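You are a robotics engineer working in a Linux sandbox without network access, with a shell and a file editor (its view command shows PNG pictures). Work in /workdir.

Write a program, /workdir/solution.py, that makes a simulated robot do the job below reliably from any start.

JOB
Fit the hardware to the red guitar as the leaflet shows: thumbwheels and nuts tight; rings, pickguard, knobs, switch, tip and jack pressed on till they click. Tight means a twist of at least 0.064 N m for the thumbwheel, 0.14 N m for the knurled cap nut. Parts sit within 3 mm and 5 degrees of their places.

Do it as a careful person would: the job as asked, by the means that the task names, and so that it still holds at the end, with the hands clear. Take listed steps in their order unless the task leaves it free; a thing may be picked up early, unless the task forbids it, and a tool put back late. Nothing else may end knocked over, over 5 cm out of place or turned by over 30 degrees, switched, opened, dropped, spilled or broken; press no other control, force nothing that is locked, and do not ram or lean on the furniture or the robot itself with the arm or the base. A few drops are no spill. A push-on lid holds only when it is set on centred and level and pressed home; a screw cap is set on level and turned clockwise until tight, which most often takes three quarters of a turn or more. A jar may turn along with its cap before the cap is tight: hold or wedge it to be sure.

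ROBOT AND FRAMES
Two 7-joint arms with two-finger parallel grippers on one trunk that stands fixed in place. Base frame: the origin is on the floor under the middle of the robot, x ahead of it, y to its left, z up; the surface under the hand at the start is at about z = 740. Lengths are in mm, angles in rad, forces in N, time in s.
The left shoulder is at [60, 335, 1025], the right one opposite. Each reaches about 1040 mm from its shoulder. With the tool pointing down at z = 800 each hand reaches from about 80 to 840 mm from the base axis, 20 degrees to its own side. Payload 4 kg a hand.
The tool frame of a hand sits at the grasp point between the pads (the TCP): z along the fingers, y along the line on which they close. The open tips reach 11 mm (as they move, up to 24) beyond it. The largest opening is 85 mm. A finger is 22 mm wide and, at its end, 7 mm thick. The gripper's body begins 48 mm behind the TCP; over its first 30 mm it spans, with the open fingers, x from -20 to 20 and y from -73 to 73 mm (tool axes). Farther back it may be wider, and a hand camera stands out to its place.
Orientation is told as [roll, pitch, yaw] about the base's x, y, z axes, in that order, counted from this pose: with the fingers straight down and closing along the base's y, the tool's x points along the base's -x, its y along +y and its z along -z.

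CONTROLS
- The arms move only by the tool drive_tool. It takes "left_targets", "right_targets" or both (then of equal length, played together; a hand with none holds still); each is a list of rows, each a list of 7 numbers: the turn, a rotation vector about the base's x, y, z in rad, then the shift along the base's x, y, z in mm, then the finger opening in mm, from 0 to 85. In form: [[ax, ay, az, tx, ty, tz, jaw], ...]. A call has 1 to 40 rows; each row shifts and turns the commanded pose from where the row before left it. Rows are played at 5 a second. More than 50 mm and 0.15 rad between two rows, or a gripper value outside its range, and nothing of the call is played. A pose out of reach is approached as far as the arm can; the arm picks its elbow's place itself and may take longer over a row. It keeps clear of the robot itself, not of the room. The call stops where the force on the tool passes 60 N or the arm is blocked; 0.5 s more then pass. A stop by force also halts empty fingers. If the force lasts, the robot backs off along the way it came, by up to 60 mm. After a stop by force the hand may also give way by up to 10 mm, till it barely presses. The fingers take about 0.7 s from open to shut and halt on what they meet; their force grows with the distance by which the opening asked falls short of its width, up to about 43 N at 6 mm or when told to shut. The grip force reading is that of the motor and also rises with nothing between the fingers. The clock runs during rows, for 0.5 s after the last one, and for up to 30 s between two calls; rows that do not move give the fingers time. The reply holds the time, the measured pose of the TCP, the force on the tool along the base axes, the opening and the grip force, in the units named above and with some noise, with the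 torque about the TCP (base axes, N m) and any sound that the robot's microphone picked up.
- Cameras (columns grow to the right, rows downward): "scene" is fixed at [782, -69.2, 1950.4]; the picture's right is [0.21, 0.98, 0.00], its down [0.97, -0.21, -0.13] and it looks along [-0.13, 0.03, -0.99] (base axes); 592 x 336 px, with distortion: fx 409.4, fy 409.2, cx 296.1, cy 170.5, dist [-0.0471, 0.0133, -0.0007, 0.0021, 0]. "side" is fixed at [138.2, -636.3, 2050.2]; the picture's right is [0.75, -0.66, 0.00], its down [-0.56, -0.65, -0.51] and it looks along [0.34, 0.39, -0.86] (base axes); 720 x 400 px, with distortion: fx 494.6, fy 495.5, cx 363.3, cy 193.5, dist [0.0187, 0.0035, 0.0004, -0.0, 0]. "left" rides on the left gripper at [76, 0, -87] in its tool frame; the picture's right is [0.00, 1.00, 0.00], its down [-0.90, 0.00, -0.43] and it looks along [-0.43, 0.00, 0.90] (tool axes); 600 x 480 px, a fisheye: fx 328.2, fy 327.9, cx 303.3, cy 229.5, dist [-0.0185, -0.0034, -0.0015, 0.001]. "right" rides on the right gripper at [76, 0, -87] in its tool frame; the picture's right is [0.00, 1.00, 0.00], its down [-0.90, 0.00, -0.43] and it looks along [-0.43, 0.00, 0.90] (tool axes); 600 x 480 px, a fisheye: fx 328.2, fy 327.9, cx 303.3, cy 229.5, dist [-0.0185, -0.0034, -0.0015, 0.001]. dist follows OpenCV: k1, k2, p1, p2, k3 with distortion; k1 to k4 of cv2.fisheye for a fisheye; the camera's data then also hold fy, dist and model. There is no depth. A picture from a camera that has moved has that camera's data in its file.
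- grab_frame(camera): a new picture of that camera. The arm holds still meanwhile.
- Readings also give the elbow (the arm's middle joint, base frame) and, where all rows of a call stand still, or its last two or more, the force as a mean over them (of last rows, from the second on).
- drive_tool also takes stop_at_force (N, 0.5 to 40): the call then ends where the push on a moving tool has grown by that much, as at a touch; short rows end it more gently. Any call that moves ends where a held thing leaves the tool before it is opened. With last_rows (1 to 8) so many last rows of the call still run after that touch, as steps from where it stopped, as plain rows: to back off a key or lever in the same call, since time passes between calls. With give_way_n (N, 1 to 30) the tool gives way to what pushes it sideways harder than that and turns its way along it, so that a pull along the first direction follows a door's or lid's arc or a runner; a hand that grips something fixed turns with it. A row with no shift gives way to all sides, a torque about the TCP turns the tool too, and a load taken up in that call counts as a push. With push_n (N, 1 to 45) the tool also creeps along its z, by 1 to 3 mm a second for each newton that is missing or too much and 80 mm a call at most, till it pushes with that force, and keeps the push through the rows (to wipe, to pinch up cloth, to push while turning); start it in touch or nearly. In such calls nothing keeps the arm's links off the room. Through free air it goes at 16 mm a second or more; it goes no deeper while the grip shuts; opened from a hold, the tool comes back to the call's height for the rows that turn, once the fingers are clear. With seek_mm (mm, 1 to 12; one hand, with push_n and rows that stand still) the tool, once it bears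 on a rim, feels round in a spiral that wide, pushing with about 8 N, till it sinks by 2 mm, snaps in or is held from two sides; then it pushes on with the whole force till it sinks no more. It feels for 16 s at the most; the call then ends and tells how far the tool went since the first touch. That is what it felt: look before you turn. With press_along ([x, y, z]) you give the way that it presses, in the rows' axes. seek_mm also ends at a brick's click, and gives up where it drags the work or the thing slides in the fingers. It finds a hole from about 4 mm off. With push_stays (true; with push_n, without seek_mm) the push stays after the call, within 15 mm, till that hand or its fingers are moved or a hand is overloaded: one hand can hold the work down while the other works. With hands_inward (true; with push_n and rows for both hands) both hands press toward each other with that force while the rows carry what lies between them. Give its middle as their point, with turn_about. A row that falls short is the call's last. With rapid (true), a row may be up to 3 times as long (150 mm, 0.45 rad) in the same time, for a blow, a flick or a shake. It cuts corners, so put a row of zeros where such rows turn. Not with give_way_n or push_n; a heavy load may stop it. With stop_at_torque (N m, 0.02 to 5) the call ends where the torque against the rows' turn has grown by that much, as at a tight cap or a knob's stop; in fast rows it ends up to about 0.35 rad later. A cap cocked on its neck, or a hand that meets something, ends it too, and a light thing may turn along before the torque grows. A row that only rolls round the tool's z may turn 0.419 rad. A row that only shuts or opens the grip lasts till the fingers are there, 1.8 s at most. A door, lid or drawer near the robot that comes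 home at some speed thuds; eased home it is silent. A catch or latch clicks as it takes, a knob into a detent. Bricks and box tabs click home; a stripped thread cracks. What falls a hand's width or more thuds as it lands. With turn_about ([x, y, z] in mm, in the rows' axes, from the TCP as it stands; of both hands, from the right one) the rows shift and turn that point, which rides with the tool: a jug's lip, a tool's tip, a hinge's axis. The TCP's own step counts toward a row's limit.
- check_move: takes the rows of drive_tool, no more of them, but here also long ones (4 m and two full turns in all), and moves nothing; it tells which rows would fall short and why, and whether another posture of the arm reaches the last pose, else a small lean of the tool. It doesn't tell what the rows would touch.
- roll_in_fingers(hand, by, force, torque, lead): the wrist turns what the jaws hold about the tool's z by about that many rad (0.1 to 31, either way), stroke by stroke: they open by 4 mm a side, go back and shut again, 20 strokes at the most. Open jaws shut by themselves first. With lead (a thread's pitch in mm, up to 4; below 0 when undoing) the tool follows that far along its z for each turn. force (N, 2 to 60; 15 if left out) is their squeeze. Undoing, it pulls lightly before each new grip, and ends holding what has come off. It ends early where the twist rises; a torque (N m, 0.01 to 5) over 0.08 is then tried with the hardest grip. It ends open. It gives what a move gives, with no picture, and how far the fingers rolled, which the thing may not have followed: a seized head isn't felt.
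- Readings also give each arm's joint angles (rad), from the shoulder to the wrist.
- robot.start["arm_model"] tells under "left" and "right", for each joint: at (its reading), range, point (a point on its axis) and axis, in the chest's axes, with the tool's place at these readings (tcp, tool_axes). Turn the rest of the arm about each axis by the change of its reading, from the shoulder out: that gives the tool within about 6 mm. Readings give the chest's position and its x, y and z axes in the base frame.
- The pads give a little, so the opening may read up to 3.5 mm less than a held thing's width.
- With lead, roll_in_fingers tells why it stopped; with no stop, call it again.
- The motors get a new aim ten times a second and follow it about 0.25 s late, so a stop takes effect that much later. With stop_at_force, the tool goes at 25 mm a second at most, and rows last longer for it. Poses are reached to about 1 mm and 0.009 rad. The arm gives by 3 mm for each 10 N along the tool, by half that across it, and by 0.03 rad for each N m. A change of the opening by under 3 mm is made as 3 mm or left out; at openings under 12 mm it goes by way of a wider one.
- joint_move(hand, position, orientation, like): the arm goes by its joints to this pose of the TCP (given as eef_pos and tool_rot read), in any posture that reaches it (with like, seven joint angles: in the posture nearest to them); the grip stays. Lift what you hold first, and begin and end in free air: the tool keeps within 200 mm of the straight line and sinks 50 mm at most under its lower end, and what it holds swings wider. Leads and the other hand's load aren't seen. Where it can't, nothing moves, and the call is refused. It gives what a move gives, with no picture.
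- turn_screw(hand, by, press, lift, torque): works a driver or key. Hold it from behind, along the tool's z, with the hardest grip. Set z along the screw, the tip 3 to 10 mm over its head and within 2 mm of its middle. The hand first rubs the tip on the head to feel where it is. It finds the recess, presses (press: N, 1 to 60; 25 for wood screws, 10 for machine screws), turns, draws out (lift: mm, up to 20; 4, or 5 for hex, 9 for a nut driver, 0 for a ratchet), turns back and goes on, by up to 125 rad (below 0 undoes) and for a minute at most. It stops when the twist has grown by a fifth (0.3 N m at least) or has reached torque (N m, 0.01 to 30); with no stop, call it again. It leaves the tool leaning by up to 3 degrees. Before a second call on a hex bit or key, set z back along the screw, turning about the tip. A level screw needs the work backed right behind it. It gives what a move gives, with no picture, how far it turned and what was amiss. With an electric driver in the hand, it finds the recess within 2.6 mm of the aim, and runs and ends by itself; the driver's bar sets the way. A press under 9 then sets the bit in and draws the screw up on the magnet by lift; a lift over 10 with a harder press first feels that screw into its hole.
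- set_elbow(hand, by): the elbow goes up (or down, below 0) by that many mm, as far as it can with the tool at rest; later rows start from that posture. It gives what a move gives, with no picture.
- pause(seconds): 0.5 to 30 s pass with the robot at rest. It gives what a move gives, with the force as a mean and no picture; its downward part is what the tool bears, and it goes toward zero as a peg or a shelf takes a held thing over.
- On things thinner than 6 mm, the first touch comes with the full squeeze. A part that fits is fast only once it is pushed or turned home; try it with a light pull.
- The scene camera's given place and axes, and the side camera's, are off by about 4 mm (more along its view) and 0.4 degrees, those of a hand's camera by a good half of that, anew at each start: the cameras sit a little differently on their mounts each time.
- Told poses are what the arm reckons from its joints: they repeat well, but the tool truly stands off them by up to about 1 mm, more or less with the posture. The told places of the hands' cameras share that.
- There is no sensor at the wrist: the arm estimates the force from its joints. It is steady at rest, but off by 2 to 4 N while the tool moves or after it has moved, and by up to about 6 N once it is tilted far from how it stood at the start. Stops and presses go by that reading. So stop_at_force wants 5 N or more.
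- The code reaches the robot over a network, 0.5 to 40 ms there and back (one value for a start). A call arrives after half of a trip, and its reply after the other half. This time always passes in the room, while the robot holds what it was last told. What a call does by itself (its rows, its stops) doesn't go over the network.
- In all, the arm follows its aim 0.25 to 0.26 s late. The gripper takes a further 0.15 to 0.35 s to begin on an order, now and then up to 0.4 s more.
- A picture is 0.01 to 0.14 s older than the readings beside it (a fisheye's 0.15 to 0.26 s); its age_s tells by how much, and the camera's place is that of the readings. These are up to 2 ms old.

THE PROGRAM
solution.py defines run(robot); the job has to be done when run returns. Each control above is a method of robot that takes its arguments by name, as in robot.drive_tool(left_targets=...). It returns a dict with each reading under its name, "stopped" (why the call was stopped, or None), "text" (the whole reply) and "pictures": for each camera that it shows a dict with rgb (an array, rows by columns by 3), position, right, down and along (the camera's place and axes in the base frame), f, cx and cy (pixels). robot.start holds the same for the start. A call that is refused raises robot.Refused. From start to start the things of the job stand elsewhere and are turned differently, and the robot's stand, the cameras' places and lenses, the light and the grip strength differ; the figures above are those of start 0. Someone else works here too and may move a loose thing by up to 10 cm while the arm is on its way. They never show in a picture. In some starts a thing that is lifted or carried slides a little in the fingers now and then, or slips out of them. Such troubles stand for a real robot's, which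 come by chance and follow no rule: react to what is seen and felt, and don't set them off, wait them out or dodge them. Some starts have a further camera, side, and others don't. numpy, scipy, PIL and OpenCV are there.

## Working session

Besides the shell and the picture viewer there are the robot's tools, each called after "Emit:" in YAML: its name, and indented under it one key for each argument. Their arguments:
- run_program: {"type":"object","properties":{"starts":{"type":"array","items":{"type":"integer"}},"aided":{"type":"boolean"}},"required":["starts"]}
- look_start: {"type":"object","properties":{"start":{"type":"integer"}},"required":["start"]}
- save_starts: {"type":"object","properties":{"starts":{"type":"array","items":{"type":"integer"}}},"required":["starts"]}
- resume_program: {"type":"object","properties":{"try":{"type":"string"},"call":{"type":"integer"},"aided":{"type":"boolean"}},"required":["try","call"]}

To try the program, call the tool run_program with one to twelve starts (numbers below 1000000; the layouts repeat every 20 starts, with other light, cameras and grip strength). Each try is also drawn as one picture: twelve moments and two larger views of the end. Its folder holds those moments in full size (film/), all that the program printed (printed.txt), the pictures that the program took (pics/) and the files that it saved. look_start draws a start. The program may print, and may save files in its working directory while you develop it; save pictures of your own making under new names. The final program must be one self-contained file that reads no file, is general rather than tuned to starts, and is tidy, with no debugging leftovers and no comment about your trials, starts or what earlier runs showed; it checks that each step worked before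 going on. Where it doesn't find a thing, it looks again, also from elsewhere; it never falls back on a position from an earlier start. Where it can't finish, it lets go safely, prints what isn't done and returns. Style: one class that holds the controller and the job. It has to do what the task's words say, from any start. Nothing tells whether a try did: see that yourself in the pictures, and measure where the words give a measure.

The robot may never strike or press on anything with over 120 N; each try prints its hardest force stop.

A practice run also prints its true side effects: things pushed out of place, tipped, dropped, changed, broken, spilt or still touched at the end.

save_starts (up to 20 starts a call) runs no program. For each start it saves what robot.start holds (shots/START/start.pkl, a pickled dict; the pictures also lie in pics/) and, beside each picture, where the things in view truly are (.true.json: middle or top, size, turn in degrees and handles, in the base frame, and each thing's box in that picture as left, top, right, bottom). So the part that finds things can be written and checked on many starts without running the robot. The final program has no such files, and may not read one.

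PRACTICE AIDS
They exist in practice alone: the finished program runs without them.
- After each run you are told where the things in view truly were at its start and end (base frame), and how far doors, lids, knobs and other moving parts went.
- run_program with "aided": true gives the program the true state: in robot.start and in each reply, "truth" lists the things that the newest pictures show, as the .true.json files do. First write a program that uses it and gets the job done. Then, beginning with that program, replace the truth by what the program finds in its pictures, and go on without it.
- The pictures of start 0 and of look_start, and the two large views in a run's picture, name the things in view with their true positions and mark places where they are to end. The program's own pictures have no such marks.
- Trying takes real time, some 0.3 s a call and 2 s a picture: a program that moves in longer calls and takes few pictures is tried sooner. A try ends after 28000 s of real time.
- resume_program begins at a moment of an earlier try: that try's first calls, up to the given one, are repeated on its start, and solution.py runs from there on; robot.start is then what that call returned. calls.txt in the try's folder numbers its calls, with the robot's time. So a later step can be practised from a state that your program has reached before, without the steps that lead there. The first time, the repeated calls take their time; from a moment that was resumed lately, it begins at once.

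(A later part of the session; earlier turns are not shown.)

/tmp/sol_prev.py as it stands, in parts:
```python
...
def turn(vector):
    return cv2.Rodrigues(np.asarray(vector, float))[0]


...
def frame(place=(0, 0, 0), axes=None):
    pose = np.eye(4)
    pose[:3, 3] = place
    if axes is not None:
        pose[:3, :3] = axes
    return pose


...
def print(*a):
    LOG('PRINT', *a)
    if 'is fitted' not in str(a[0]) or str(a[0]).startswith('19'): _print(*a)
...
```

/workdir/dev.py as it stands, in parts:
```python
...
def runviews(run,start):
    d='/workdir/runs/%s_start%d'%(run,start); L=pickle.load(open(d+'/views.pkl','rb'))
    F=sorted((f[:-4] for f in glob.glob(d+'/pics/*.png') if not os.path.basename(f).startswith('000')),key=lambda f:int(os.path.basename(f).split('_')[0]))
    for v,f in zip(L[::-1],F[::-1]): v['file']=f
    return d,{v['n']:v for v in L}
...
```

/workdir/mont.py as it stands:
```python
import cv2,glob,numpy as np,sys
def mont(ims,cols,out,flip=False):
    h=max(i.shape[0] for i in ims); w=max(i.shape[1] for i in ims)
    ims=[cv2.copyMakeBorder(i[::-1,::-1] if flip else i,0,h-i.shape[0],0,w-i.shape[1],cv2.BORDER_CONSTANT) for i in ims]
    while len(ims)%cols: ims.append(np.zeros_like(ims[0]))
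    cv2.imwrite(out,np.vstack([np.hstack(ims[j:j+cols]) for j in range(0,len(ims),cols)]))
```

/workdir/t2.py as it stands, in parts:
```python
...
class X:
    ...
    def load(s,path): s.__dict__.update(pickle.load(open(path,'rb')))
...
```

```bash
cd /workdir && cat src/b_see.py; cat src/cb_find.py
```

```text
# Pictures

def project(view, points):
    x, y, z = carry(view.into, points).T
    k = view.dist
    if view.fisheye:
        off = np.hypot(x, y)
        angle = np.arctan2(off, z)
        scale = angle * np.polyval([k[3], k[2], k[1], k[0], 1], angle ** 2) / np.maximum(off, 1e-9)
        flat = np.c_[x * scale, y * scale]
    else:
        x, y = x / np.maximum(z, 1), y / np.maximum(z, 1)
        off = np.minimum(x * x + y * y, 1.5)
        scale = np.polyval([k[4], k[1], k[0], 1], off)
        flat = np.c_[x * scale + 2 * k[2] * x * y + k[3] * (off + 2 * x * x),
                     y * scale + 2 * k[3] * x * y + k[2] * (off + 2 * y * y)]
    return flat * view.focal + view.centre


def rays_of(view, pixels):
    """Directions in the base frame of a hand camera's pixels."""
    flat = (np.asarray(pixels, float) - view.centre) / view.focal
    off = np.maximum(np.linalg.norm(flat, axis=1), 1e-9)
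    angle, k = off, view.dist
    for _ in range(5):
        angle = off / np.polyval([k[3], k[2], k[1], k[0], 1], angle ** 2)
    return np.c_[flat * (np.sin(angle) / off)[:, None], np.cos(angle)] @ view.pose[:3, :3].T


def on_height(view, pixels, z):
    rays, eye = rays_of(view, pixels), view.pose[:3, 3]
    return eye + rays * ((z - eye[2]) / np.minimum(rays[:, 2], -1e-3))[:, None]


def sample(image, pixels, smooth=True):
    """An image's values at an array of pixels; nought outside it."""
    flat = np.clip(pixels, -1e4, 1e4).astype(np.float32).reshape(-1, 2)
    padded = np.vstack([flat, np.zeros((-len(flat) % 256 or 256, 2), np.float32)]).reshape(-1, 256, 2)
    values = cv2.remap(image, padded, None, cv2.INTER_LINEAR if smooth else cv2.INTER_NEAREST)
    return values.reshape(-1, *image.shape[2:])[:len(flat)].reshape(*pixels.shape[:-1], *image.shape[2:])


def make_view(picture, correction=None):
    pose = frame(picture["position"], Rotation.from_matrix(
        np.array([picture["right"], picture["down"], picture["along"]]).T).as_matrix())
    view = SimpleNamespace(
        told=pose, image=cv2.GaussianBlur(picture["rgb"].astype(np.float32), (0, 0), 0.6),
        fisheye=picture.get("model") == "fisheye", dist=np.r_[picture.get("dist", ()), np.zeros(5)],
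        focal=np.array([picture["f"], picture.get("fy", picture["f"])]),
        centre=np.array([picture["cx"], picture["cy"]]), clear=np.ones(picture["rgb"].shape[:2], np.uint8))
    place_view(view, pose if correction is None else pose @ correction)
    return view


def place_view(view, pose):
    view.pose, view.into = pose, inverse(pose)


def visible_edges(shape, pose, view, others=()):
    """The numbers and places of a model's edge points that a view can show, and which lie on a contour."""
    eye = carry(inverse(pose), view.pose[:3, 3])
    rows = shape.edges
    to_eye = eye - rows[:, :3]
    first, second = np.sum(rows[:, 6:9] * to_eye, 1), np.sum(rows[:, 9:12] * to_eye, 1)
    contour = (first > 0) != (second > 0)
    index = np.flatnonzero(contour | ((first > 0) & (rows[:, 12] > 0)))
    far = np.linalg.norm(to_eye[index], axis=1)
    rays = -to_eye[index] / far[:, None]
    free = cast(shape.solids, eye, rays)[0] > far - 0.7
    for other, at in others:
        into = inverse(at) @ pose
        free &= cast(other.solids, carry(into, eye), rays @ into[:3, :3].T)[0] > far - 0.7
    index = index[free]
    rows, contour = rows[index], contour[index]
    shares = np.where(contour[:, None], np.abs(np.c_[second[index], first[index]]), 1)
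    bulge = unit(shares[:, :1] * rows[:, 6:9] + shares[:, 1:] * rows[:, 9:12]) - rows[:, 6:9] - rows[:, 9:12]
    return index, carry(pose, rows[:, :3] + rows[:, 13:] * bulge), contour


def seek_edges(shape, pose, view, reach, others=()):
    """Looks across each visible model edge, up to reach pixels, for the picture's edge."""
    index, points, contour = visible_edges(shape, pose, view, others)
    pixels = project(view, points)
    moves = np.stack([project(view, points + 0.1 * axis) - pixels for axis in np.eye(3)], -1) / 0.1
    way = np.einsum("nij,nj->ni", moves, shape.edges[index, 3:6] @ pose[:3, :3].T)
    across = unit(way)[:, ::-1] * (1, -1)
    outward = np.einsum("nij,nj->ni", moves, (shape.edges[index, 6:9] + shape.edges[index, 9:12]) @ pose[:3, :3].T)
    across *= np.where(np.sum(across * outward, 1) < 0, 1, -1)[:, None]
    steps = np.arange(-reach - 1.5, reach + 1.6, 0.5)
    lines = pixels[:, None] + across[:, None] * steps[:, None]
    keep = sample(view.clear, pixels, False) > 0
    colours = sample(view.image, lines[keep])
    change = np.linalg.norm(colours[:, 4:] - colours[:, :-4], axis=2)
    clear = sample(view.clear, lines[keep], False)
    before, here, after = change[:, :-2], change[:, 1:-1], change[:, 2:]
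    peak = (here >= before) & (here > after) & (here > 7) & (clear[:, 3:-3] > 0)
    merit = peak * here / (here + 25)
    outside = np.maximum.accumulate(peak * np.clip(here / 20 - 0.5, 0, 1), axis=1)
    merit[:, 1:] *= 1 - 0.6 * outside[:, :-1] * contour[keep, None]
    merit *= np.exp(-0.7 * (steps[3:-3] / reach) ** 2)
    rows, best = np.arange(len(merit)), merit.argmax(1)
    before, here, after = before[rows, best], here[rows, best], after[rows, best]
    offset = steps[3:-3][best] + 0.25 * np.clip((before - after) / np.minimum(before - 2 * here + after, -1e-6), -1, 1)
    mark = np.all(shape.edges[index, 6:9] == shape.edges[index, 9:12], 1)
    trust = np.where(mark & (reach > 3) & bool(shape.marks), 0.05, 1)
    return SimpleNamespace(
        index=index[keep], contour=contour[keep], points=points[keep], pixels=pixels[keep], across=across[keep],
        slope=np.einsum("ni,nij->nj", across[keep], moves[keep]), offset=offset,
        found=peak[rows, best] * here ** 2 / (here ** 2 + 22 ** 2),
        mark=mark[keep], worth=(np.where(contour | (shape.edges[index, 13] == 0), 1, 0.25) * trust)[keep])


def fit(shape, pose, views, spread, reaches=(6, 4, 3, 2, 2), others=(), expected=None):
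    """Moves a model till its edges lie on the pictures' edges.

    spread says how far the pose may lie from the expected one: three turns and three shifts along the
    base's axes, or their 6 x 6 covariance. Returns the pose and the share of the edges that were found."""
    expected = pose if expected is None else expected
    spread = np.asarray(spread, float)
    firmness = np.linalg.inv(spread) if spread.ndim == 2 else np.diag(spread ** -2.0)
    share = 0.0
    for reach in reaches:
        sought = [seek_edges(shape, pose, view, reach, others) for view in views]
        points, slope, offset, found, worth = (np.concatenate([getattr(edges, name) for edges in sought])
                                               for name in ("points", "slope", "offset", "found", "worth"))
        if len(points) < 8:
            return pose, 0.0
        middle = carry(pose, shape.middle)
        rate = np.c_[np.cross(points - middle, slope), slope]
        astray = np.r_[turn_of(pose @ inverse(expected)), middle - carry(expected, shape.middle)]
        step = np.zeros(6)
        for width in (reach, reach / 2, reach / 3, reach / 3):
            trust = 0.5 * found * worth / (1 + ((offset - rate @ step) / width) ** 2) ** 2
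            step = np.linalg.solve(rate.T @ (rate * trust[:, None]) + firmness,
                                   rate.T @ (trust * offset) - firmness @ astray)
        pose = frame(middle + step[3:], turn(step[:3])) @ frame(-middle) @ pose
        share = float(np.average(found * np.exp(-0.5 * ((offset - rate @ step) / 0.8) ** 2), weights=worth))
    return pose, share


# Finding things

def grid(low, high, step):
    """Cells over a stretch of the table, their rows along x."""
    x, y = np.meshgrid(np.arange(low[0], high[0], step), np.arange(low[1], high[1], step), indexing="ij")
    return SimpleNamespace(low=np.array(low[:2], float), step=step, places=np.dstack([x, y]), shape=x.shape)


def fill(image, cells, outline, value):
    corners = np.round((np.asarray(outline)[:, 1::-1] - cells.low[::-1]) / cells.step * 16).astype(np.int32)
    cv2.fillPoly(image, [corners], float(value), shift=4)
    return image


def look_up(image, cells, points):
    return sample(image, (points[..., 1::-1] - cells.low[::-1]) / cells.step, False)


def chart(views, cells, z, paints, reach=1.3):
    """For each paint, how well the views agree that the cells show it at a height."""
    points = np.dstack([cells.places, np.broadcast_to(z, cells.shape)]).reshape(-1, 3)
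    sums, weights = np.zeros((len(paints), len(points))), np.zeros(len(points))
    for view in views:
        to = points - view.pose[:3, 3]
        near = np.flatnonzero(to[:, 0] ** 2 + to[:, 1] ** 2 < (reach * to[:, 2]) ** 2)
        tints = tints_at(view, points[near])
        weight = (tints > 0) * (200 / np.linalg.norm(to[near], axis=1)) ** 2
        weights[near] += weight
        for total, paint in zip(sums, paints):
            total[near] += weight * np.log(0.1 + 0.9 * suit(paint, tints))
    agreed = (np.exp(sums / np.maximum(weights, 1e-9)) - 0.1) / 0.9
    return np.where(weights > 0, agreed, np.nan).astype(np.float32).reshape(-1, *cells.shape)


def correlate(image, kernel):
    return cv2.filter2D(np.nan_to_num(image), -1, kernel.astype(np.float32), borderType=cv2.BORDER_CONSTANT)


def find_guitar(views, shape):
    """The guitar's pose, from its red outline and its cavities, and the share of its edges that were found."""
    cells = grid((200, -600), (1100, 600), 4)
    red, = chart(views, cells, TABLE + BODY, ["red"], 2.0)
    around = grid((-260, -260), (261, 261), 4)
    guesses = []
    for yaw in np.arange(0, 2 * PI, PI / 40):
        axes = turn((0, 0, yaw))[:2, :2].T
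        body = fill(np.zeros(around.shape), around, GUITAR_OUTLINE @ axes, 1)
        kernel = 2 * body - cv2.dilate(body, np.ones((13, 13)))
        for outline in CAVITIES.values():
            fill(kernel, around, outline @ axes, -1)
        scores = correlate(red - 0.4, kernel)
        guesses.append((scores.max(), level(*cells.places.reshape(-1, 2)[scores.argmax()], TABLE + BODY, yaw)))
    guess = max(guesses, key=lambda g: g[0])[1]
    views = best_views(views, guess[:3, 3], 3, False)
    return max((fit(shape, guess @ level(x, y, 0), views, (0.002, 0.002, 0.06, 8, 8, 0.5), (12, 8, 5, 3, 2, 2))
                for x, y in ((0, 0), (5, 5), (5, -5), (-5, 5), (-5, -5))), key=lambda result: result[1])


def best_views(views, point, count, inside=True):
    """The nearest views that show a point."""
    showing = [v for v in views if not inside or tints_at(v, np.reshape(point, (1, 3)))[0] > 0]
    return sorted(showing, key=lambda v: length(v.pose[:3, 3] - point))[:count]


def blobs(mask, least):
    count, labels, stats, _ = cv2.connectedComponentsWithStats(mask.astype(np.uint8), connectivity=4)
    return [labels == i for i in range(1, count) if stats[i, cv2.CC_STAT_AREA] >= least]


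def round_patch(size):
    return cv2.getStructuringElement(cv2.MORPH_ELLIPSE if size > 4 else cv2.MORPH_RECT, (size, size))


def opened(mask, size):
    return cv2.morphologyEx(mask.astype(np.uint8), cv2.MORPH_OPEN, round_patch(size)) > 0


def find_boards(views, cells):
    """The outlines of the wooden boards that the parts are laid out on."""
    wood, = chart(views, cells, TABLE + BOARD, ["wood"])
    outlines = []
    for blob in blobs(opened(wood > 0.5, 3), 12000 / cells.step ** 2):
        middle, size, angle = cv2.minAreaRect(cells.places[blob].astype(np.float32))
        outlines.append(cv2.boxPoints((middle, np.add(size, 2 * cells.step), angle)).astype(float))
    return outlines


def pattern(name, lean):
    """What a lying part shows from above: points inside its outline, with their paints."""
    shape = SHAPES[name]
    rest = frame(axes=turn((0, lean, 0)))
    rest[:3, 3] = -np.r_[carry(rest, shape.middle)[:2], carry(rest, shape.skin)[:, 2].min()]
    step = 1.5 if shape.radius < 30 else 3.0
    places = grid((-shape.radius, -shape.radius), (shape.radius, shape.radius), step).places.reshape(-1, 2)
    eye, solids = carry(inverse(rest), (0, 0, 4000)), shape.solids + shape.marks
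    depth, which = cast(solids, eye, unit(carry(inverse(rest), np.pad(places, ((0, 0), (0, 1)))) - eye))
    paints = np.array([PAINTS.index(s.paint) for s in solids])[which[which >= 0]]
    repeats = KINDS[name].repeats if lean in (0, PI) else 2 * PI
    yaws = np.linspace(0, repeats, max(1, round(repeats * max(shape.radius, 25) / 7)), endpoint=False)
    return SimpleNamespace(name=name, rest=rest, places=places[which >= 0], paints=paints, yaws=yaws,
                           area=len(paints) * step ** 2, layer=int(4000 - depth[which >= 0].mean() > 13))


PATTERNS = [pattern(name, lean) for name in SHAPES for lean in KINDS[name].lies]


def guesses(blob, names, evidence, cells, ground):
    """The poses of parts that best explain a blob in the charts, the best first."""
    area = blob.sum() * cells.step ** 2
    hull = fill(np.zeros(cells.shape), cells, convex_hull(cells, blob), 1)
    middles = np.argwhere(hull)
    stride = int(np.sqrt(len(middles) / 500)) + 1
    middles = middles[~np.any(middles % stride, 1)]
    found = []
    for shown in PATTERNS:
        if shown.name in names and 0.12 * area < shown.area < 1.8 * area:
            turned = (shown.places @ (1, 1j) / cells.step) * np.exp(1j * shown.yaws)[:, None]
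            offsets = (np.round(turned.real) + shown.paints * cells.shape[0]) * cells.shape[1] + np.round(turned.imag)
            scores = np.array([evidence[shown.layer].take(
                (middles @ (cells.shape[1], 1))[:, None] + offset, mode="clip").mean(1) for offset in offsets.astype(int)])
            for half in np.array_split(np.arange(len(scores)), 2 if shown.yaws[-1] > PI else 1):
                yaw, middle = np.unravel_index(scores[half].argmax(), scores[half].shape)
                cell = tuple(middles[middle])
                found.append(SimpleNamespace(
                    name=shown.name, gain=scores[half].max() * shown.area,
                    pose=level(*cells.places[cell], ground[cell], shown.yaws[half[yaw]]) @ shown.rest))
    return sorted(found, key=lambda guess: -guess.gain)


def likeness(shape, pose, views, others=()):
    """How well pictures show a model's paints within its outline, and something else around it."""
    inner, outer = [], []
    for view in views:
        pixels = project(view, carry(pose, shape.skin))
        low, high = pixels.min(0) - 7, pixels.max(0) + 7
        stride = max(1.0, np.sqrt(np.prod(high - low) / 2500))
        pixels = grid(low, high, stride).places
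        tints = sample(view.tints, pixels, False).astype(int)
        rays, eye = rays_of(view, pixels.reshape(-1, 2)), view.pose[:3, 3]
        solids = shape.solids + shape.marks
        depth, which = cast(solids, carry(inverse(pose), eye), rays @ pose[:3, :3])
        for other, at in others:
            met = cast(other.solids, carry(inverse(at), eye), rays @ at[:3, :3])[0]
            tints[(met < depth).reshape(tints.shape)] = 0
        which = which.reshape(tints.shape)
        apart = stride * cv2.distanceTransform((which < 0).astype(np.uint8), cv2.DIST_L2, 3)
        outer.append(1 - suit("thing", tints[(apart > 2) & (apart < 5 + stride) & (tints > 0)]))
        for number, solid in enumerate(solids):
            inner.append(suit(solid.paint, tints[(which == number) & (tints > 0)]))
    inner, outer = np.concatenate(inner), np.concatenate(outer)
    return (inner.mean(), outer.mean()) if min(len(inner), len(outer)) > 20 else (0.0, 0.0)


def convex_hull(cells, mask):
    return cv2.convexHull(cells.places[mask].astype(np.float32))[:, 0]


def find_ground(views, cells, guitar):
    """The heights of the table and its boards (-inf beside it) and of the big things that are no part of the job."""
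    table, raised, red = chart(views, cells, TABLE + 2, ["table", "raised", "red"], 1.7)
    ground = fill(np.full(cells.shape, -np.inf, np.float32), cells, convex_hull(cells, opened(table > 0.5, 7)), TABLE)
    for outline in find_boards(views, cells):
        fill(ground, cells, outline, TABLE + BOARD)
    body = fill(np.zeros(cells.shape), cells, carry(guitar, np.pad(GUITAR_OUTLINE, ((0, 0), (0, 1)))), 1)
    raised = (raised > 0.5) & (ground == TABLE) & (cv2.dilate(body, np.ones((13, 13))) == 0)
    raised = cv2.medianBlur(raised.astype(np.uint8), 5)
    clutter, free = np.zeros(cells.shape, np.float32), ground > 0
    for blob in blobs(opened(raised, round(80 / cells.step)), 1):
        blob = blob.astype(np.uint8)
        for _ in range(round(30 / cells.step)):
            blob = cv2.dilate(blob, None) & raised
        if np.nanmean(red[blob > 0]) < 0.05:
            rise = np.minimum(6 + 1.2 * cells.step * cv2.distanceTransform(blob, cv2.DIST_L2, 3), 45) * blob
            free &= ~opened(blob, round(30 / cells.step))
        else:
            rise = leaflet_rise(cells, convex_hull(cells, blob > 0), guitar[:2, 3])
            free &= rise == 0
        clutter = np.maximum(clutter, (TABLE + rise) * (rise > 0))
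    return ground, clutter, free


def leaflet_rise(cells, footprint, guitar):
    """How high the leaflet stands: it leans back from the edge that faces the guitar."""
    corners = cv2.approxPolyDP(footprint, 8, True)[:, 0]
    sides = list(zip(corners, np.roll(corners, -1, 0)))
    start, end = min(sides, key=lambda side: length((side[0] + side[1]) / 2 - guitar) - length(side[1] - side[0]))
    way = unit(end - start)
    back = way[::-1] * (1, -1) * np.sign(way[::-1] * (1, -1) @ (start - guitar))
    along, behind = (cells.places - start) @ way, (cells.places - start) @ back
    reach = ((footprint - start) @ way)[(footprint - start) @ back < 60]
    return np.clip(2.2 * (behind + 4), 0, 285) * ((along > reach.min() - 4) & (along < reach.max() + 4) & (behind < 290))


def rests(shape, pose, cells, ground):
    """The poses near a given one in which a part may rest on the ground."""
    middle = carry(pose, shape.middle)
    skin = carry(pose, shape.skin) - middle
    leans = np.clip(14 / shape.radius, 0.3, 0.8) * np.linspace(-1, 1, 21)
    turns = Rotation.from_rotvec([(x, y, 0) for x in leans for y in leans]).as_matrix()
    points = skin @ turns.transpose(0, 2, 1) + middle * (1, 1, 0)
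    heights = (look_up(ground, cells, points) - points[..., 2]).max(1).astype(np.float32).reshape(21, 21)
    heights += 0.3 * np.hypot(*np.meshgrid(leans, leans))
    lowest = np.pad((heights == cv2.erode(heights, np.ones((7, 7))))[1:-1, 1:-1], 1).ravel()
    chosen = sorted(np.flatnonzero(lowest), key=heights.take)[:2] + [len(turns) // 2]
    return [frame((*middle[:2], heights.take(i)), turns[i]) @ frame(-middle) @ pose for i in dict.fromkeys(chosen)]


def edge_shares(shape, pose, views, others):
    """The share of a model's edges that the views show, and that of its marks in the view that shows them best."""
    found, worth, marks = 0.0, 1e-6, []
    for view in views:
        edges = seek_edges(shape, pose, view, 2, others)
        hit, mark = edges.found * np.exp(-0.5 * edges.offset ** 2), edges.mark
        found, worth = found + hit[~mark] @ edges.worth[~mark], worth + edges.worth[~mark].sum()
        facing = unit(view.pose[:3, 3] - edges.points) @ pose[:3, :3] * shape.edges[edges.index, 6:9]
        mark &= facing.sum(1) > 0.4
        if mark.sum() > 6:
            marks.append(hit[mark].mean())
    return found / worth, max(marks, default=None)


def bore_odds(name, pose, views):
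    """What it says for a round part's pose that views of its underside do or don't show the dark bore."""
    contrasts = []
    bore = next((mark for mark in SHAPES[name].marks if mark.paint == "bore" and mark.low < 0), None)
    for view in views if bore and not KINDS[name].repeats else ():
        if unit(view.pose[:3, 3] - pose[:3, 3]) @ pose[:3, 2] < -0.3:
            rim = np.pad(bore.outline, ((0, 0), (0, 1)))
            pixels = project(view, carry(pose, np.vstack([0.35 * rim, 1.55 * rim])))
            if sample(view.clear, pixels, False).all():
                light = sample(view.image, pixels + grid((-2, -2), (2.1, 2.1), 1).places.reshape(-1, 1, 2)).sum(2) + 20
                inner, outer = np.split(light, 2, axis=1)
                contrasts.append(np.log(np.sort(outer, axis=1)[:, 1] / inner.mean(1)).max())
    return np.interp(max(contrasts), (0.06, 0.16), (0.5, 2.5)) if contrasts else 1.0


def examine(name, pose, views, cells, ground, others=(), reaches=(7, 5, 3, 2, 2)):
    """A part fitted to the views from a guessed pose, with how sure that is."""
    shape = SHAPES[name]
    views = best_views(views, carry(pose, shape.middle), 4)
    if not views:
        return SimpleNamespace(name=name, pose=pose, sure=0.0)
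    pose, _ = fit(shape, pose, views, (0.05, 0.05, 0.2, 6, 6, 1.5), reaches, others)
    share, marks = edge_shares(shape, pose, views, others)
    inside, around = likeness(shape, pose, views, others)
    skin = carry(pose, shape.skin)
    under = look_up(ground, cells, skin + np.array([(4, 4, 0), (4, -4, 0), (-4, 4, 0), (-4, -4, 0)])[:, None])
    gap = max((under.min(0) - skin[:, 2]).max(), (skin[:, 2] - under.max(0)).min(), 0)
    gap = gap if under.min() <= TABLE + BOARD else 3
    usual = np.interp(tilt_of(pose), (0.1, 0.5, 1.6, 2.6), (1, 0.85, 0.8, 0.6))
    marked = 1 if marks is None else 0.75 + 0.9 * marks
    sure = share * inside * around * usual * marked / (1 + (gap / 5) ** 2)
    return SimpleNamespace(name=name, pose=pose, sure=float(sure), terms=(share, inside, around, marks or -1, gap))


def variants(reading, flipped, cells, ground):
    """Poses that a part may have which was read in some pose: at rest near it, and perhaps the other way round."""
    shape, pose = SHAPES[reading.name], reading.pose
    middle = carry(pose, shape.middle)
    turns = []
    if flipped and (tilt_of(pose) > 0.7 or KINDS[reading.name].repeats > PI):
        turns.append(PI * UP)
    if flipped and PI in KINDS[reading.name].lies and abs(pose[2, 2]) > 0.7:
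        turns.append(PI * pose[:3, 0])
    return ([pose] + [frame(middle, turn(by)) @ frame(-middle) @ pose for by in turns]
            + (rests(shape, pose, cells, ground)[:2] if flipped else []))


def settled(name, pose):
    """A fitted pose made exact where the part evidently lies on a flat top."""
    shape, tilt = SHAPES[name], tilt_of(pose)
    lean = min(KINDS[name].lies, key=lambda lean: abs(lean - tilt))
    if abs(lean - tilt) * shape.radius < 2.5:
        middle = carry(pose, shape.middle)
        pose = frame(middle, turn(unit(np.cross(UP, pose[:3, 2])) * (lean - tilt))) @ frame(-middle) @ pose
    gap = min((carry(pose, shape.skin)[:, 2].min() - TABLE - z for z in (0, BOARD, BODY)), key=abs)
    return shifted(pose, -gap * UP) if abs(gap) < 2.5 else pose


def without(view, things):
    """A view that is blind where it shows some known things."""
    view = SimpleNamespace(**vars(view))
    view.tints = view.tints.copy()
    for shape, pose in things:
        if unit(carry(view.into, pose[:3, 3]))[2] > 0.3:
            outline = cv2.convexHull(np.round(project(view, carry(pose, shape.skin))).astype(np.int32))
            cv2.fillConvexPoly(view.tints, outline, 0)
            cv2.polylines(view.tints, [outline], True, 0, 5)
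    return view


def shadow(cells, name, pose, margin=0):
    """The cells that a part covers."""
    mask = fill(np.zeros(cells.shape, np.uint8), cells,
                cv2.convexHull(carry(pose, SHAPES[name].skin)[:, :2].astype(np.float32))[:, 0], 1)
    size = 2 * round(margin / cells.step) + 1
    return cv2.dilate(mask, np.ones((size, size))) > 0


def find_parts(views, names, cells, ground, free):
    """Explains what lies on the free cells as parts: for each thing, its likeliest readings, the best first."""
    ground = np.maximum(ground, TABLE)
    base = cv2.blur(cv2.dilate(ground, np.ones((5, 5))), (5, 5))
    charts = [np.nan_to_num(chart(views, cells, base + rise, PAINTS)) for rise in (6, 16)]
    thing = PAINTS.index("thing")
    evidence = [0.6 * (c[thing] * free) + 0.6 * (c * free) - 0.5 for c in charts]
    taken = (np.maximum(charts[0][thing], charts[1][thing]) > 0.5) & free
    waiting, things = blobs(opened(taken, 2), 100 / cells.step ** 2), []
    while waiting:
        blob = waiting.pop()
        tries = guesses(blob, names, evidence, cells, base)
        tries = [g for g in tries[:16] if g.gain > max(0.55 * tries[0].gain, 25)]
        readings = sorted((examine(g.name, pose, views, cells, ground)
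                           for g in tries for pose in rests(SHAPES[g.name], g.pose, cells, ground)),
                          key=lambda reading: -reading.sure)
        if readings and readings[0].sure > 0.12:
            things.append(readings)
            covered = shadow(cells, readings[0].name, readings[0].pose, 2)
            for layer in evidence:
                layer[:, covered] = -0.3
            if (blob & covered).any():
                waiting += blobs(opened(blob & ~covered, 4), 130 / cells.step ** 2)
    return things
```

```bash
cd /workdir && cat dev.py; cat r3.py; cat r4.py; cat r5.py; cat r9.py; cat lg.sh; ls runs | tail -30; df -h . | tail -1
```

```text
import pickle,glob,os
for f in sorted(glob.glob('/workdir/src/[a-f]*.py')): exec(compile(open(f).read(),f,'exec'))
from mont import mont
def draw(view,shape,pose,im=None,k=3,col=(255,0,255),others=()):
    if im is None: im=cv2.resize(view.image[:,:,::-1],None,fx=k,fy=k,interpolation=cv2.INTER_CUBIC).clip(0,255).astype(np.uint8)
    idx,pts,_=visible_edges(shape,pose,view,others)
    uv=project(view,pts)
    for u in uv:
        if np.abs(u).max()<2000: cv2.circle(im,tuple(np.round(((u+.5)*k-.5)*16).astype(int)),16 if k>1 else 8,col,-1,cv2.LINE_AA,4)
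    return im
def crop(view,shape,pose,n=300,pad=1.25,others=(),dots=True):
    c=carry(pose,shape.middle); u=project(view,c[None])[0]; r=pad*shape.radius*330/length(c-view.pose[:3,3]); k=n/(2*r)
    M=np.array([[k,0,n/2-k*u[0]],[0,k,n/2-k*u[1]]])
    im=cv2.warpAffine(view.image[:,:,::-1],M,(n,n),flags=cv2.INTER_CUBIC).clip(0,255).astype(np.uint8)
    if dots:
        f=seek_edges(shape,pose,view,2,others)
        for p in f.pixels@M[:,:2].T+M[:,2]: cv2.circle(im,tuple(np.round(p*16).astype(int)),16,(255,0,255),-1,cv2.LINE_AA,4)
    return im
def cornermask(v):
    y,x=np.mgrid[:480,:600]; v.clear[np.hypot(x-v.centre[0],y-v.centre[1])>325]=0; v.clear[:3]=0; v.clear[-3:]=0; v.clear[:,:3]=0; v.clear[:,-3:]=0
def viewof(p):
    v=make_view(p); place_view(v,p['pose']); gripper_shade(v,p["tool"],p["jaw"]); read_tints(v); v.tag=p['tag']; v.cam=p['cam']; return v
def survey(s):
    L,T=pickle.load(open('/workdir/v/survey%d.pkl'%s,'rb')); return [viewof(p) for p in L],T
import json
def runviews(run,start):
    d='/workdir/runs/%s_start%d'%(run,start); L=pickle.load(open(d+'/views.pkl','rb'))
    F=sorted((f[:-4] for f in glob.glob(d+'/pics/*.png') if not os.path.basename(f).startswith('000')),key=lambda f:int(os.path.basename(f).split('_')[0]))
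    for v,f in zip(L[::-1],F[::-1]): v['file']=f
    return d,{v['n']:v for v in L}
def loadview(d,m):
    f=m['file']; p=json.load(open(f+'.json')); p['rgb']=cv2.imread(f+'.png')[:,:,::-1]
    v=make_view(p); place_view(v,m['pose']); gripper_shade(v,m['tool'],m['jaw']); read_tints(v); v.tool=m['tool']; v.meta=m; return v
def loadjob(d,call):
    J=GuitarJob(SimpleNamespace(start={})); vars(J).update(pickle.load(open(d+'/static.pkl','rb'))); vars(J).update(pickle.load(open(d+'/state%d.pkl'%call,'rb'))); return J
from dev import *
import re,sys
cv2.setNumThreads(1)
S=[]
for s in map(int,sys.argv[2:]):
    d,V=runviews(sys.argv[1],s); L=open(d+'/dbg.txt').read().split('\n'); cnt={}
    for i,l in enumerate(L):
        m=re.match(r'(\d+) \d+ +load slid (\S+) (\S+) \[(.*?)\] \[(.*?)\]',l)
        if not m: continue
        n=int(m[1]); name,held=V[n]['load']; dt=np.array(m[4].split(),float); dr=np.radians(np.array(m[5].split(),float))
        fitting='guitar' in L[i+1] or 'PRINT' in L[i+1]
        cnt[name,fitting]=cnt.get((name,fitting),0)+1
        if cnt[name,fitting]>(3 if name=='switch tip' else 1): continue
        g=frame(held[:3,3]-dt,turn(-dr)@held[:3,:3])
        true=g if (name=='switch tip' and float(m[2])>5) else held
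        S.append(dict(s=s,n=n,name=name,fitting=fitting,gripped=g,true=true,meta=V[n],d=d))
pickle.dump(S,open('v/loads.pkl','wb')); print(len(S))
from dev import *
import sys
cv2.setNumThreads(1)
S=pickle.load(open('v/loads.pkl','rb')); k=int(sys.argv[1]); out=[]
for q in S[k::2]:
    v=loadview(q['d'],q['meta']); sh=SHAPES[q['name']]; rnd=KINDS[q['name']].grips[0].across is None
    for off in ((0,0,0),(0,0,-5),(-4,0,-4),(4,0,0)):
        G=q['gripped'] if off==(0,0,0) else frame(off)@q['true']
        g=v.tool@G; sp=(0.03,0.03,0.001 if rnd else 0.03,1,1,0.5)
        C=[fit(sh,g,[v],sp,(5,4,3,2,2),expected=g)]
        for x in (-8,-4,4,8): C.append(fit(sh,v.tool@frame((0.8*x,0,0.6*x))@G,[v],(0.1,0.1,sp[2],3,3,3),(6,4,3,2,2)))
        ends=np.vstack([(0,0,0),sh.middle])
        rows=[(s,*likeness(sh,p,[v]),np.linalg.norm(carry(p,ends)-carry(g,ends),axis=1).max(),np.linalg.norm(carry(p,ends)-carry(v.tool@q['true'],ends),axis=1).max()) for p,s in C]
        out.append((q['s'],q['n'],q['name'],q['fitting'],off,np.array(rows)))
pickle.dump(out,open('v/loadres%d.pkl'%k,'wb'))
import pickle,numpy as np
R=pickle.load(open('v/loadres0.pkl','rb'))+pickle.load(open('v/loadres1.pkl','rb'))
def ev(f,k,label,show=False):
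    fp=[];fn=[];bad=[]
    for s,n,name,fitting,off,r in R:
        sc=f(r); sc[1:]/=k; b=r[sc.argmax()]
        if off==(0,0,0):
            if b[4]>2: fp.append((s,n,name[:10],fitting))
        else:
            if b[3]<2 and b[0]>0.2: fn.append((s,n,name[:10],off,round(b[4],1)))
            if b[4]>2.5: bad.append((s,n,name[:10],off,round(b[4],1)))
    print(label,k,'false',len(fp),'missed',len(fn),'badpose',len(bad),'of',len(R)//4*3)
    if show:
        print(fp); import collections; print(collections.Counter((a[2],a[3]) for a in fn))
for k in (1.1,1.25,1.5):
    ev(lambda r:r[:,0].copy(),k,'share')
    ev(lambda r:r[:,0]*r[:,1],k,'share*in')
    ev(lambda r:r[:,0]*r[:,1]*r[:,2],k,'share*in*out')
    ev(lambda r:r[:,0]*(r[:,1]+.1)*(r[:,2]+.2),k,'share*in*(out+.2)')
    ev(lambda r:r[:,0]*(r[:,1]+.1)**2*(r[:,2]+.2),k,'share*in2*(out+.2)')
ev(lambda r:r[:,0]*(r[:,1]+.1)*(r[:,2]+.2),1.25,'x',True)
for s,n,name,fitting,off,r in R:
    if name=='switch tip' and off==(0,0,0) and (s,n) in ((20,745),(34,731),(26,692),(29,750)): print(s,n,np.round(r,2).tolist())
from dev import *
import re,sys
cv2.setNumThreads(1)
def brute(name,c,views,J,others):
    sh=SHAPES[name]; g=J.ground(); R=[]
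    for lean in KINDS[name].lies:
        for y in (all_round(8) if 0<lean<PI or KINDS[name].repeats else [0]):
            p=frame(axes=turn((0,0,y))@turn((0,lean,0))); p[:3,3]=np.r_[c[:2],look_up(g,J.cells,c[None])[0]]-np.r_[carry(p,sh.middle)[:2],carry(p,sh.skin)[:,2].min()]
            R.append(examine(name,p,views,J.cells,g,others))
    return sorted(R,key=lambda r:-r.sure)
for d in sorted(glob.glob('runs/02[23]_start*')):
    run,s=d[5:8],int(d.split('start')[1]); d,V=runviews(run,s); st=None; k=0
    for l in open(d+'/dbg.txt'):
        if '== STEP' in l: st=int(l.split()[0])
        m=re.match(r'(\d+) \d+  inspect (.*?) \[(.*?)\] y(-?\d+) t(\d+) s(\S+) -> None',l)
        if not m or k>2: continue
        k+=1; n,name,c=int(m[1]),m[2],np.array(m[3].split(),float); J=loadjob(d,st); J.guitar=V[max(q for q in V if q<=n)]['guitar']
        J.loose=[t for t in J.loose if length(carry(t.pose,SHAPES[t.name].middle)-c)>10]
        vs=[loadview(d,V[q]) for q in sorted(q for q in V if q<=n)[-2:]]
        R=brute(name,c,vs,J,J.things(near=c)); b=R[0]
        print(s,n,name,c,'->',np.round(carry(b.pose,SHAPES[name].middle)-c,1),'t%.0f %.3f'%(np.degrees(tilt_of(b.pose)),b.sure),np.round(b.terms,2))
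#!/bin/bash
# lg.sh run start step [lines]
awk -v s="STEP $3 " 'index($0,"== STEP"){p=index($0,s)>0} p' /workdir/runs/$1_start$2/dbg.txt | cut -c1-${5:-190} | head -${4:-60}
021_start20
021_start33
022_start20
022_start21
022_start22
022_start23
022_start24
022_start25
022_start26
022_start27
022_start28
022_start29
022_start30
022_start34
023_start40
023_start47
023_start49
023_start51
023_start52
023_start53
023_start54
023_start55
023_start56
023_start57
023_start58
023_start59
024_start19
025_start59
026_start53
026_start59
/dev/vda        252G  5.3G   76G   7% /
```

```bash
cd /workdir && cat x1.py; for d in runs/024_start19 runs/025_start59 runs/026_start53 runs/026_start59; do echo == $d; ls $d; head -30 $d/printed.txt | cut -c1-220; done; cat src/a_geom.py | sed -n 1,90p
```

```text
def polar_of(hand, pose):
    side, upper, fore, swivel = SIDE[hand], 421.0, 314.0, 0.72
    x,y,z = pose[:3, 3] - 309.5 * pose[:3, 2] - (60, 335 * side, 1025)
    far=np.sqrt(x*x+y*y+z*z); bend = np.arccos(np.clip((far ** 2 - upper ** 2 - fore ** 2) / (2 * upper * fore), -1, 1))
    aside = fore * np.sin(bend) * np.sin(swivel); out = np.sqrt(np.maximum(x * x + y * y - aside ** 2, 1))
    return np.arctan2(out, z) - np.arctan2(fore * np.sin(bend) * np.cos(swivel), upper + fore * np.cos(bend))
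class X(GuitarJob):
    def move(s,pose,*a,**k):
        super().move(pose,*a,**k)
        open('j.txt','a').write('%s %s q %s model q2 %.2f twist %.2f/%.2f\n'%(s.hand[0],s.pose()[:3,3].round(),np.round(s.state[s.hand+'_joint angles'],2),polar_of(s.hand,pose),posture(s.hand,pose)[2],s.twist()))
    def discover(s,*a): pass
def run(robot):
    print(robot.start['left_joint angles'],robot.start['right_joint angles'])
    J=X(robot); J.survey(); J.use('right')
    print([j['range'] for j in robot.start['arm_model']['left']['joints']] if 'joints' in robot.start['arm_model']['left'] else robot.start['arm_model']['left'])
== runs/024_start19
calls.txt
film
film.png
pics
printed.txt
solution.py
280 -300 every row is in reach
330 -240 every row is in reach
480 -60 every row is in reach
0.0 ['.....', '.....', '.....', '.....', '....X']
1.5 ['.....', '.....', '.....', '.....', '....X']
3.0 ['.....', '.....', '.....', '.....', '....X']
4.5 ['.....', '.....', '.....', '.....', '....X']
== runs/025_start59
calls.txt
film
film.png
printed.txt
solution.py
{'stopped': None, 'text': "clock: 687.0\nleft_eef_pos: [327.9, 48.9, 886.4]\nleft_tool_rot: [0.0, 0.004, 1.309]\nleft_contact_force: [1.7, -0.5, 0.2]\nleft_wrist_torque: [0.24, 0.14, -0.03]\nleft_grip_width: 85.2\nleft_g
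== runs/026_start53
calls.txt
film
film.png
j.txt
pics
printed.txt
solution.py
[2.103, -0.78, 1.21, 1.625, 0.738, 1.784, 2.311] [0.702, 0.262, -0.04, 1.393, 0.01, 1.485, 2.4]
{'at': [2.1033, -0.78016, 1.20899, 1.6242, 0.73845, 1.78303, 2.31012], 'range': [[-3.05433, 3.05433], [-2.19911, 2.19911], [-3.05433, 3.05433], [0.03491, 2.53073], [-3.05433, 3.05433], [-2.04204, 2.04204], [-3.05433, 3.0
== runs/026_start59
calls.txt
film
film.png
j.txt
pics
printed.txt
solution.py
[2.046, -0.723, 1.239, 1.62, 0.689, 1.751, 2.381] [0.819, 0.405, -0.002, 1.485, 0.0, 1.251, 2.321]
{'at': [2.04535, -0.72257, 1.23849, 1.62001, 0.68923, 1.75004, 2.37993], 'range': [[-3.05433, 3.05433], [-2.19911, 2.19911], [-3.05433, 3.05433], [0.03491, 2.53073], [-3.05433, 3.05433], [-2.04204, 2.04204], [-3.05433, 3
"""Fits the hardware to the red guitar, step by step as its leaflet shows.

Lengths are in mm and angles in rad; poses are 4 x 4 matrices in the base frame.
Every thing is a small model of prisms whose edges are fitted to the hand cameras' pictures.
"""
from functools import lru_cache
from types import SimpleNamespace

import cv2
import numpy as np
from scipy.spatial.transform import Rotation

PI = np.pi
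UP = np.array([0.0, 0.0, 1.0])
POINTING_DOWN = np.diag([-1.0, 1.0, -1.0])
SIDE = {"left": 1, "right": -1}


# Poses

def turn(vector):
    return cv2.Rodrigues(np.asarray(vector, float))[0]


def turn_of(matrix):
    return Rotation.from_matrix(matrix[:3, :3]).as_rotvec()


def frame(place=(0, 0, 0), axes=None):
    pose = np.eye(4)
    pose[:3, 3] = place
    if axes is not None:
        pose[:3, :3] = axes
    return pose


def level(x, y, z, yaw=0.0):
    return frame((x, y, z), turn((0, 0, yaw)))


def inverse(pose):
    return frame(-pose[:3, :3].T @ pose[:3, 3], pose[:3, :3].T)


def carry(pose, points):
    return np.asarray(points, float) @ pose[:3, :3].T + pose[:3, 3]


def shifted(pose, by):
    return frame(pose[:3, 3] + by, pose[:3, :3])


def length(vector):
    return float(np.linalg.norm(vector))


def unit(vectors):
    return vectors / np.maximum(np.linalg.norm(vectors, axis=-1, keepdims=True), 1e-9)


def wrap(angle):
    return (angle + PI) % (2 * PI) - PI


def yaw_of(pose):
    return np.arctan2(pose[1, 0] - pose[0, 1], pose[0, 0] + pose[1, 1])


def tilt_of(pose):
    return float(np.arccos(np.clip(pose[2, 2], -1, 1)))


def tool(place, yaw=0.0, pitch=0.0):
    """A hand's pose with a level closing line; a positive pitch points the fingers away from its camera."""
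    return frame(place, turn((0, 0, yaw)) @ turn((0, -pitch, 0)) @ POINTING_DOWN)


def least_turn(start, end):
    """The smallest turn, as a vector, that takes one direction to another."""
    axis = np.cross(start, end)
    return unit(axis) * np.arctan2(length(axis), np.dot(start, end))


# Models

def circle(diameter, x=0.0, y=0.0, corners=24):
    angles = np.arange(corners) * 2 * PI / corners
    return np.c_[x + diameter / 2 * np.cos(angles), y + diameter / 2 * np.sin(angles)]
```

```bash
cd /workdir && cat runs/026_start59/j.txt; cat > s1.py <<'E'
import pickle,glob,numpy as np
for f in sorted(glob.glob('shots/*/start.pkl'),key=lambda f:int(f.split('/')[1])):
    s=pickle.load(open(f,'rb')); print(f.split('/')[1],np.round(s['left_joint angles'],2),np.round(s['right_joint angles'],2),np.round(s['left_eef_pos']),np.round(s['right_eef_pos']))
print(s['arm_model']['left'])
E
python s1.py
```

```text
l [ 329.  560. 1001.] q [ 1.47 -0.94  1.23  1.86  0.87  1.66  2.31] model q2 0.20 twist 6.25/0.83
r [450. -40. 980.] q [ 0.64  0.47  0.01  1.46 -0.    1.21  2.51] model q2 0.56 twist 0.97/0.63
r [450. -39. 980.] q [ 0.64  0.48  0.01  1.45 -0.    1.22  2.51] model q2 0.56 twist 0.97/0.63
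r [600. -40. 980.] q [ 0.5   0.79  0.03  0.87 -0.02  1.48  2.66] model q2 0.87 twist 0.77/0.48
r [ 446. -228.  930.] q [ 0.27  0.34  0.03  1.84 -0.01  0.96  2.9 ] model q2 0.42 twist 0.60/0.24
r [ 316. -228.  930.] q [ 0.34  0.09 -0.04  2.19  0.    0.86  2.76] model q2 0.12 twist 0.52/0.38
r [ 316. -399.  931.] q [ 0.17  0.06  0.46  2.23 -0.03  0.86 -2.82] model q2 0.08 twist 6.13/5.97
r [ 447. -398.  929.] q [ 0.16  0.35  0.44  1.87 -0.17  0.96 -2.79] model q2 0.40 twist 0.16/5.93
r [ 576. -398.  930.] q [ 0.12  0.46  0.39  1.72 -0.32  0.77 -2.71] model q2 0.54 twist 0.28/5.86
r [ 576. -227.  930.] q [ 0.72  0.53  0.74  1.7  -0.46  0.82 -2.96] model q2 0.55 twist 0.72/6.10
r [ 446. -229.  930.] q [ 0.95  0.47  1.    1.86 -0.46  1.06 -2.91] model q2 0.42 twist 0.60/6.05
r [ 330. -561. 1000.] q [ 0.26  0.31  1.26  1.86 -0.32  1.21 -2.53] model q2 0.20 twist 6.25/5.67
l [451.  40. 980.] q [ 3.05 -0.83  1.77  1.48  0.81  1.48  1.86] model q2 0.56 twist 0.97/1.29
l [480.  40. 981.] q [ 3.06 -0.95  1.67  1.39  0.94  1.6   1.85] model q2 0.87 twist 0.77/1.29
l [446. 432. 929.] q [ 2.01 -1.08  1.39  1.87  1.05  1.59  2.35] model q2 0.42 twist 0.09/0.80
l [316. 432. 931.] q [ 1.73 -1.03  1.16  2.22  0.91  1.53  2.23] model q2 0.11 twist 6.04/0.91
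l [316. 602. 929.] q [ 1.48 -1.23  1.19  1.94  1.11  1.77  2.75] model q2 0.35 twist 5.78/0.39
l [446. 601. 930.] q [ 1.8  -1.23  1.34  1.63  1.22  1.77  2.78] model q2 0.58 twist 6.05/0.36
l [576. 602. 930.] q [ 1.93 -1.28  1.35  1.47  1.38  1.57  2.83] model q2 0.69 twist 6.09/0.31
l [575. 432. 930.] q [ 2.14 -1.21  1.36  1.72  1.36  1.53  2.37] model q2 0.55 twist 0.19/0.77
l [446. 432. 930.] q [ 2.04 -1.16  1.31  1.86  1.1   1.68  2.29] model q2 0.42 twist 0.09/0.85
l [ 330.  560. 1000.] q [ 1.51 -1.02  1.16  1.86  0.92  1.75  2.23] model q2 0.20 twist 6.25/0.91
0 [-0.02  0.24 -0.52  1.53  0.12  1.4   2.63] [-0.34  0.53 -0.96  1.48  0.44  1.36  2.5 ] [ 423.  181. 1073.] [ 497. -218. 1016.]
1 [-0.09  0.39 -0.48  1.45  0.18  1.35  2.74] [-0.44  0.54 -1.03  1.55  0.48  1.32  2.49] [ 495.  225. 1038.] [ 488. -238. 1003.]
2 [ 0.31  0.33  0.65  1.64 -0.21  1.25 -2.77] [ 0.73  0.29 -0.04  1.4   0.01  1.45  2.38] [ 474.  398. 1011.] [ 375.  -32. 1080.]
3 [ 0.86  0.22  1.06  1.56 -0.2   1.48 -2.93] [-0.04  0.58 -0.71  1.34  0.37  1.35  2.47] [ 439.  320. 1094.] [ 523. -147. 1005.]
4 [-0.74  0.54 -1.32  1.6   0.53  1.41  2.52] [ 0.06  0.33 -0.6   1.38  0.18  1.49  2.5 ] [ 458.  292. 1032.] [ 439. -135. 1091.]
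5 [-0.76  0.55 -1.34  1.61  0.54  1.41  2.51] [ 0.4   0.42 -0.28  1.37  0.12  1.37  2.46] [ 456.  297. 1032.] [ 454.  -69. 1038.]
6 [-0.6   0.41 -1.06  1.49  0.36  1.45  2.66] [-0.01  0.36 -0.7   1.44  0.23  1.42  2.45] [ 466.  280. 1067.] [ 439. -134. 1065.]
7 [-0.74  0.45 -1.28  1.44  0.43  1.56  2.62] [ 0.11  0.57 -0.52  1.3   0.28  1.34  2.52] [ 456.  296. 1097.] [ 528. -128. 1002.]
8 [ 0.56  0.41  1.18  1.64 -0.38  1.36 -2.47] [ 0.78  0.37 -0.02  1.5   0.01  1.28  2.34] [ 453.  433. 1030.] [ 376.   -7. 1017.]
9 [ 0.53  0.37  0.82  1.58 -0.28  1.31 -2.81] [0.76 0.3  0.   1.4  0.   1.45 2.38] [ 487.  351. 1023.] [ 375.  -29. 1078.]
10 [ 0.53  0.44  1.01  1.59 -0.39  1.32 -2.61] [ 0.73  0.3  -0.04  1.39  0.01  1.45  2.37] [ 490.  391. 1014.] [ 375.  -29. 1081.]
11 [ 0.6   0.43  0.98  1.4  -0.35  1.5  -2.78] [ 0.37  0.39 -0.31  1.21  0.12  1.56  2.48] [ 508.  342. 1072.] [ 453.  -80. 1102.]
12 [-0.07  0.4  -0.5   1.39  0.19  1.4   2.71] [-0.16  0.31 -0.77  1.54  0.22  1.38  2.51] [ 500.  212. 1051.] [ 429. -169. 1059.]
13 [ 0.69  0.52  1.12  1.58 -0.48  1.34 -2.65] [ 0.42  0.41 -0.27  1.25  0.11  1.49  2.46] [ 504.  339. 1002.] [ 455.  -64. 1077.]
14 [-0.6   0.43 -1.13  1.41  0.39  1.54  2.64] [-0.12  0.32 -0.77  1.47  0.22  1.44  2.49] [ 467.  278. 1093.] [ 432. -158. 1076.]
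15 [-0.42  0.41 -0.82  1.59  0.31  1.28  2.69] [-0.09  0.32 -0.74  1.47  0.22  1.44  2.49] [ 475.  265. 1014.] [ 433. -155. 1074.]
16 [ 0.1   0.51  0.65  1.34 -0.3   1.39 -2.61] [ 0.82  0.38 -0.    1.4   0.    1.37  2.32] [ 537.  468. 1024.] [ 376.   11. 1042.]
17 [-0.31  0.5   0.52  1.34 -0.25  1.36 -2.31] [ 0.92  0.42  0.1   1.25 -0.04  1.47  2.31] [ 463.  623. 1016.] [ 374.   41. 1068.]
18 [ 0.85  0.26  1.05  1.59 -0.22  1.42 -2.93] [ 0.04  0.37 -0.66  1.44  0.22  1.42  2.45] [ 446.  311. 1073.] [ 441. -127. 1061.]
19 [ 0.38  0.14  0.74  1.61 -0.1   1.42 -2.78] [ 0.82  0.4  -0.    1.45  0.    1.29  2.32] [ 416.  416. 1085.] [ 376.   12. 1016.]
{'at': [0.38345, 0.14382, 0.73635, 1.61042, -0.09739, 1.42454, -2.77996], 'range': [[-3.05433, 3.05433], [-2.19911, 2.19911], [-3.05433, 3.05433], [0.03491, 2.53073], [-3.05433, 3.05433], [-2.04204, 2.04204], [-3.05433, 3.05433]], 'point': [[60.0, 330.0, -128.4], [62.0, 335.0, 0.0], [92.3, 329.6, 208.2], [122.5, 312.4, 415.8], [317.5, 379.4, 384.9], [415.6, 416.4, 369.5], [415.7, 416.3, 202.1]], 'axis': [[0.0, 0.0, -1.0], [0.3741, 0.9274, 0.0], [0.1328, -0.0536, 0.9897], [-0.3392, 0.9358, 0.0962], [0.9253, 0.3503, -0.1452], [-0.3541, 0.9352, 0.0001], [0.0004, 0.0002, -1.0]], 'slides': [False, False, False, False, False, False, False], 'tcp': [415.7, 416.3, 60.0], 'tool_axes': [[-1.0, -0.0002, -0.0004], [-0.0002, 1.0, 0.0002], [0.0004, 0.0002, -1.0]]}
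```

```bash
cd /workdir
for d in runs/022_start* runs/023_start*; do grep -H "load slid" $d/dbg.txt | awk '$5>1.5' | sed 's/runs.//; s/.dbg.txt//' | head -14; done | cut -c1-120 | awk '{print}' | wc -l
cat > r3.py <<'E'
from dev import *
import re,sys
cv2.setNumThreads(1)
S=[]
for d in sorted(glob.glob('runs/02[23]_start*')):
    run,s=d[5:8],int(d.split('start')[1])
    d,V=runviews(run,s); L=open(d+'/dbg.txt').read().split('\n'); cnt={}; first=True
    for i,l in enumerate(L):
        if ' width ' in l: first=True
        m=re.match(r'(\d+) \d+ +load slid (\S+) (\S+) \[(.*?)\] \[(.*?)\]',l)
        if not m: continue
        n=int(m[1]); name,held=V[n]['load']; dt=np.array(m[4].split(),float); dr=np.radians(np.array(m[5].split(),float))
        fitting='guitar' in L[i+1] or 'PRINT' in L[i+1]
        if not first: continue
        first=False
        cnt[name,fitting]=cnt.get((name,fitting),0)+1
        if cnt[name,fitting]>4: continue
        g=frame(held[:3,3]-dt,turn(-dr)@held[:3,:3])
        S.append(dict(s=s,n=n,name=name,fitting=fitting,gripped=g,held=held,slid=float(m[2]),meta=V[n],d=d))
pickle.dump(S,open('v/loads.pkl','wb')); print(len(S))
E
python r3.py
```

```text
152
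586
```

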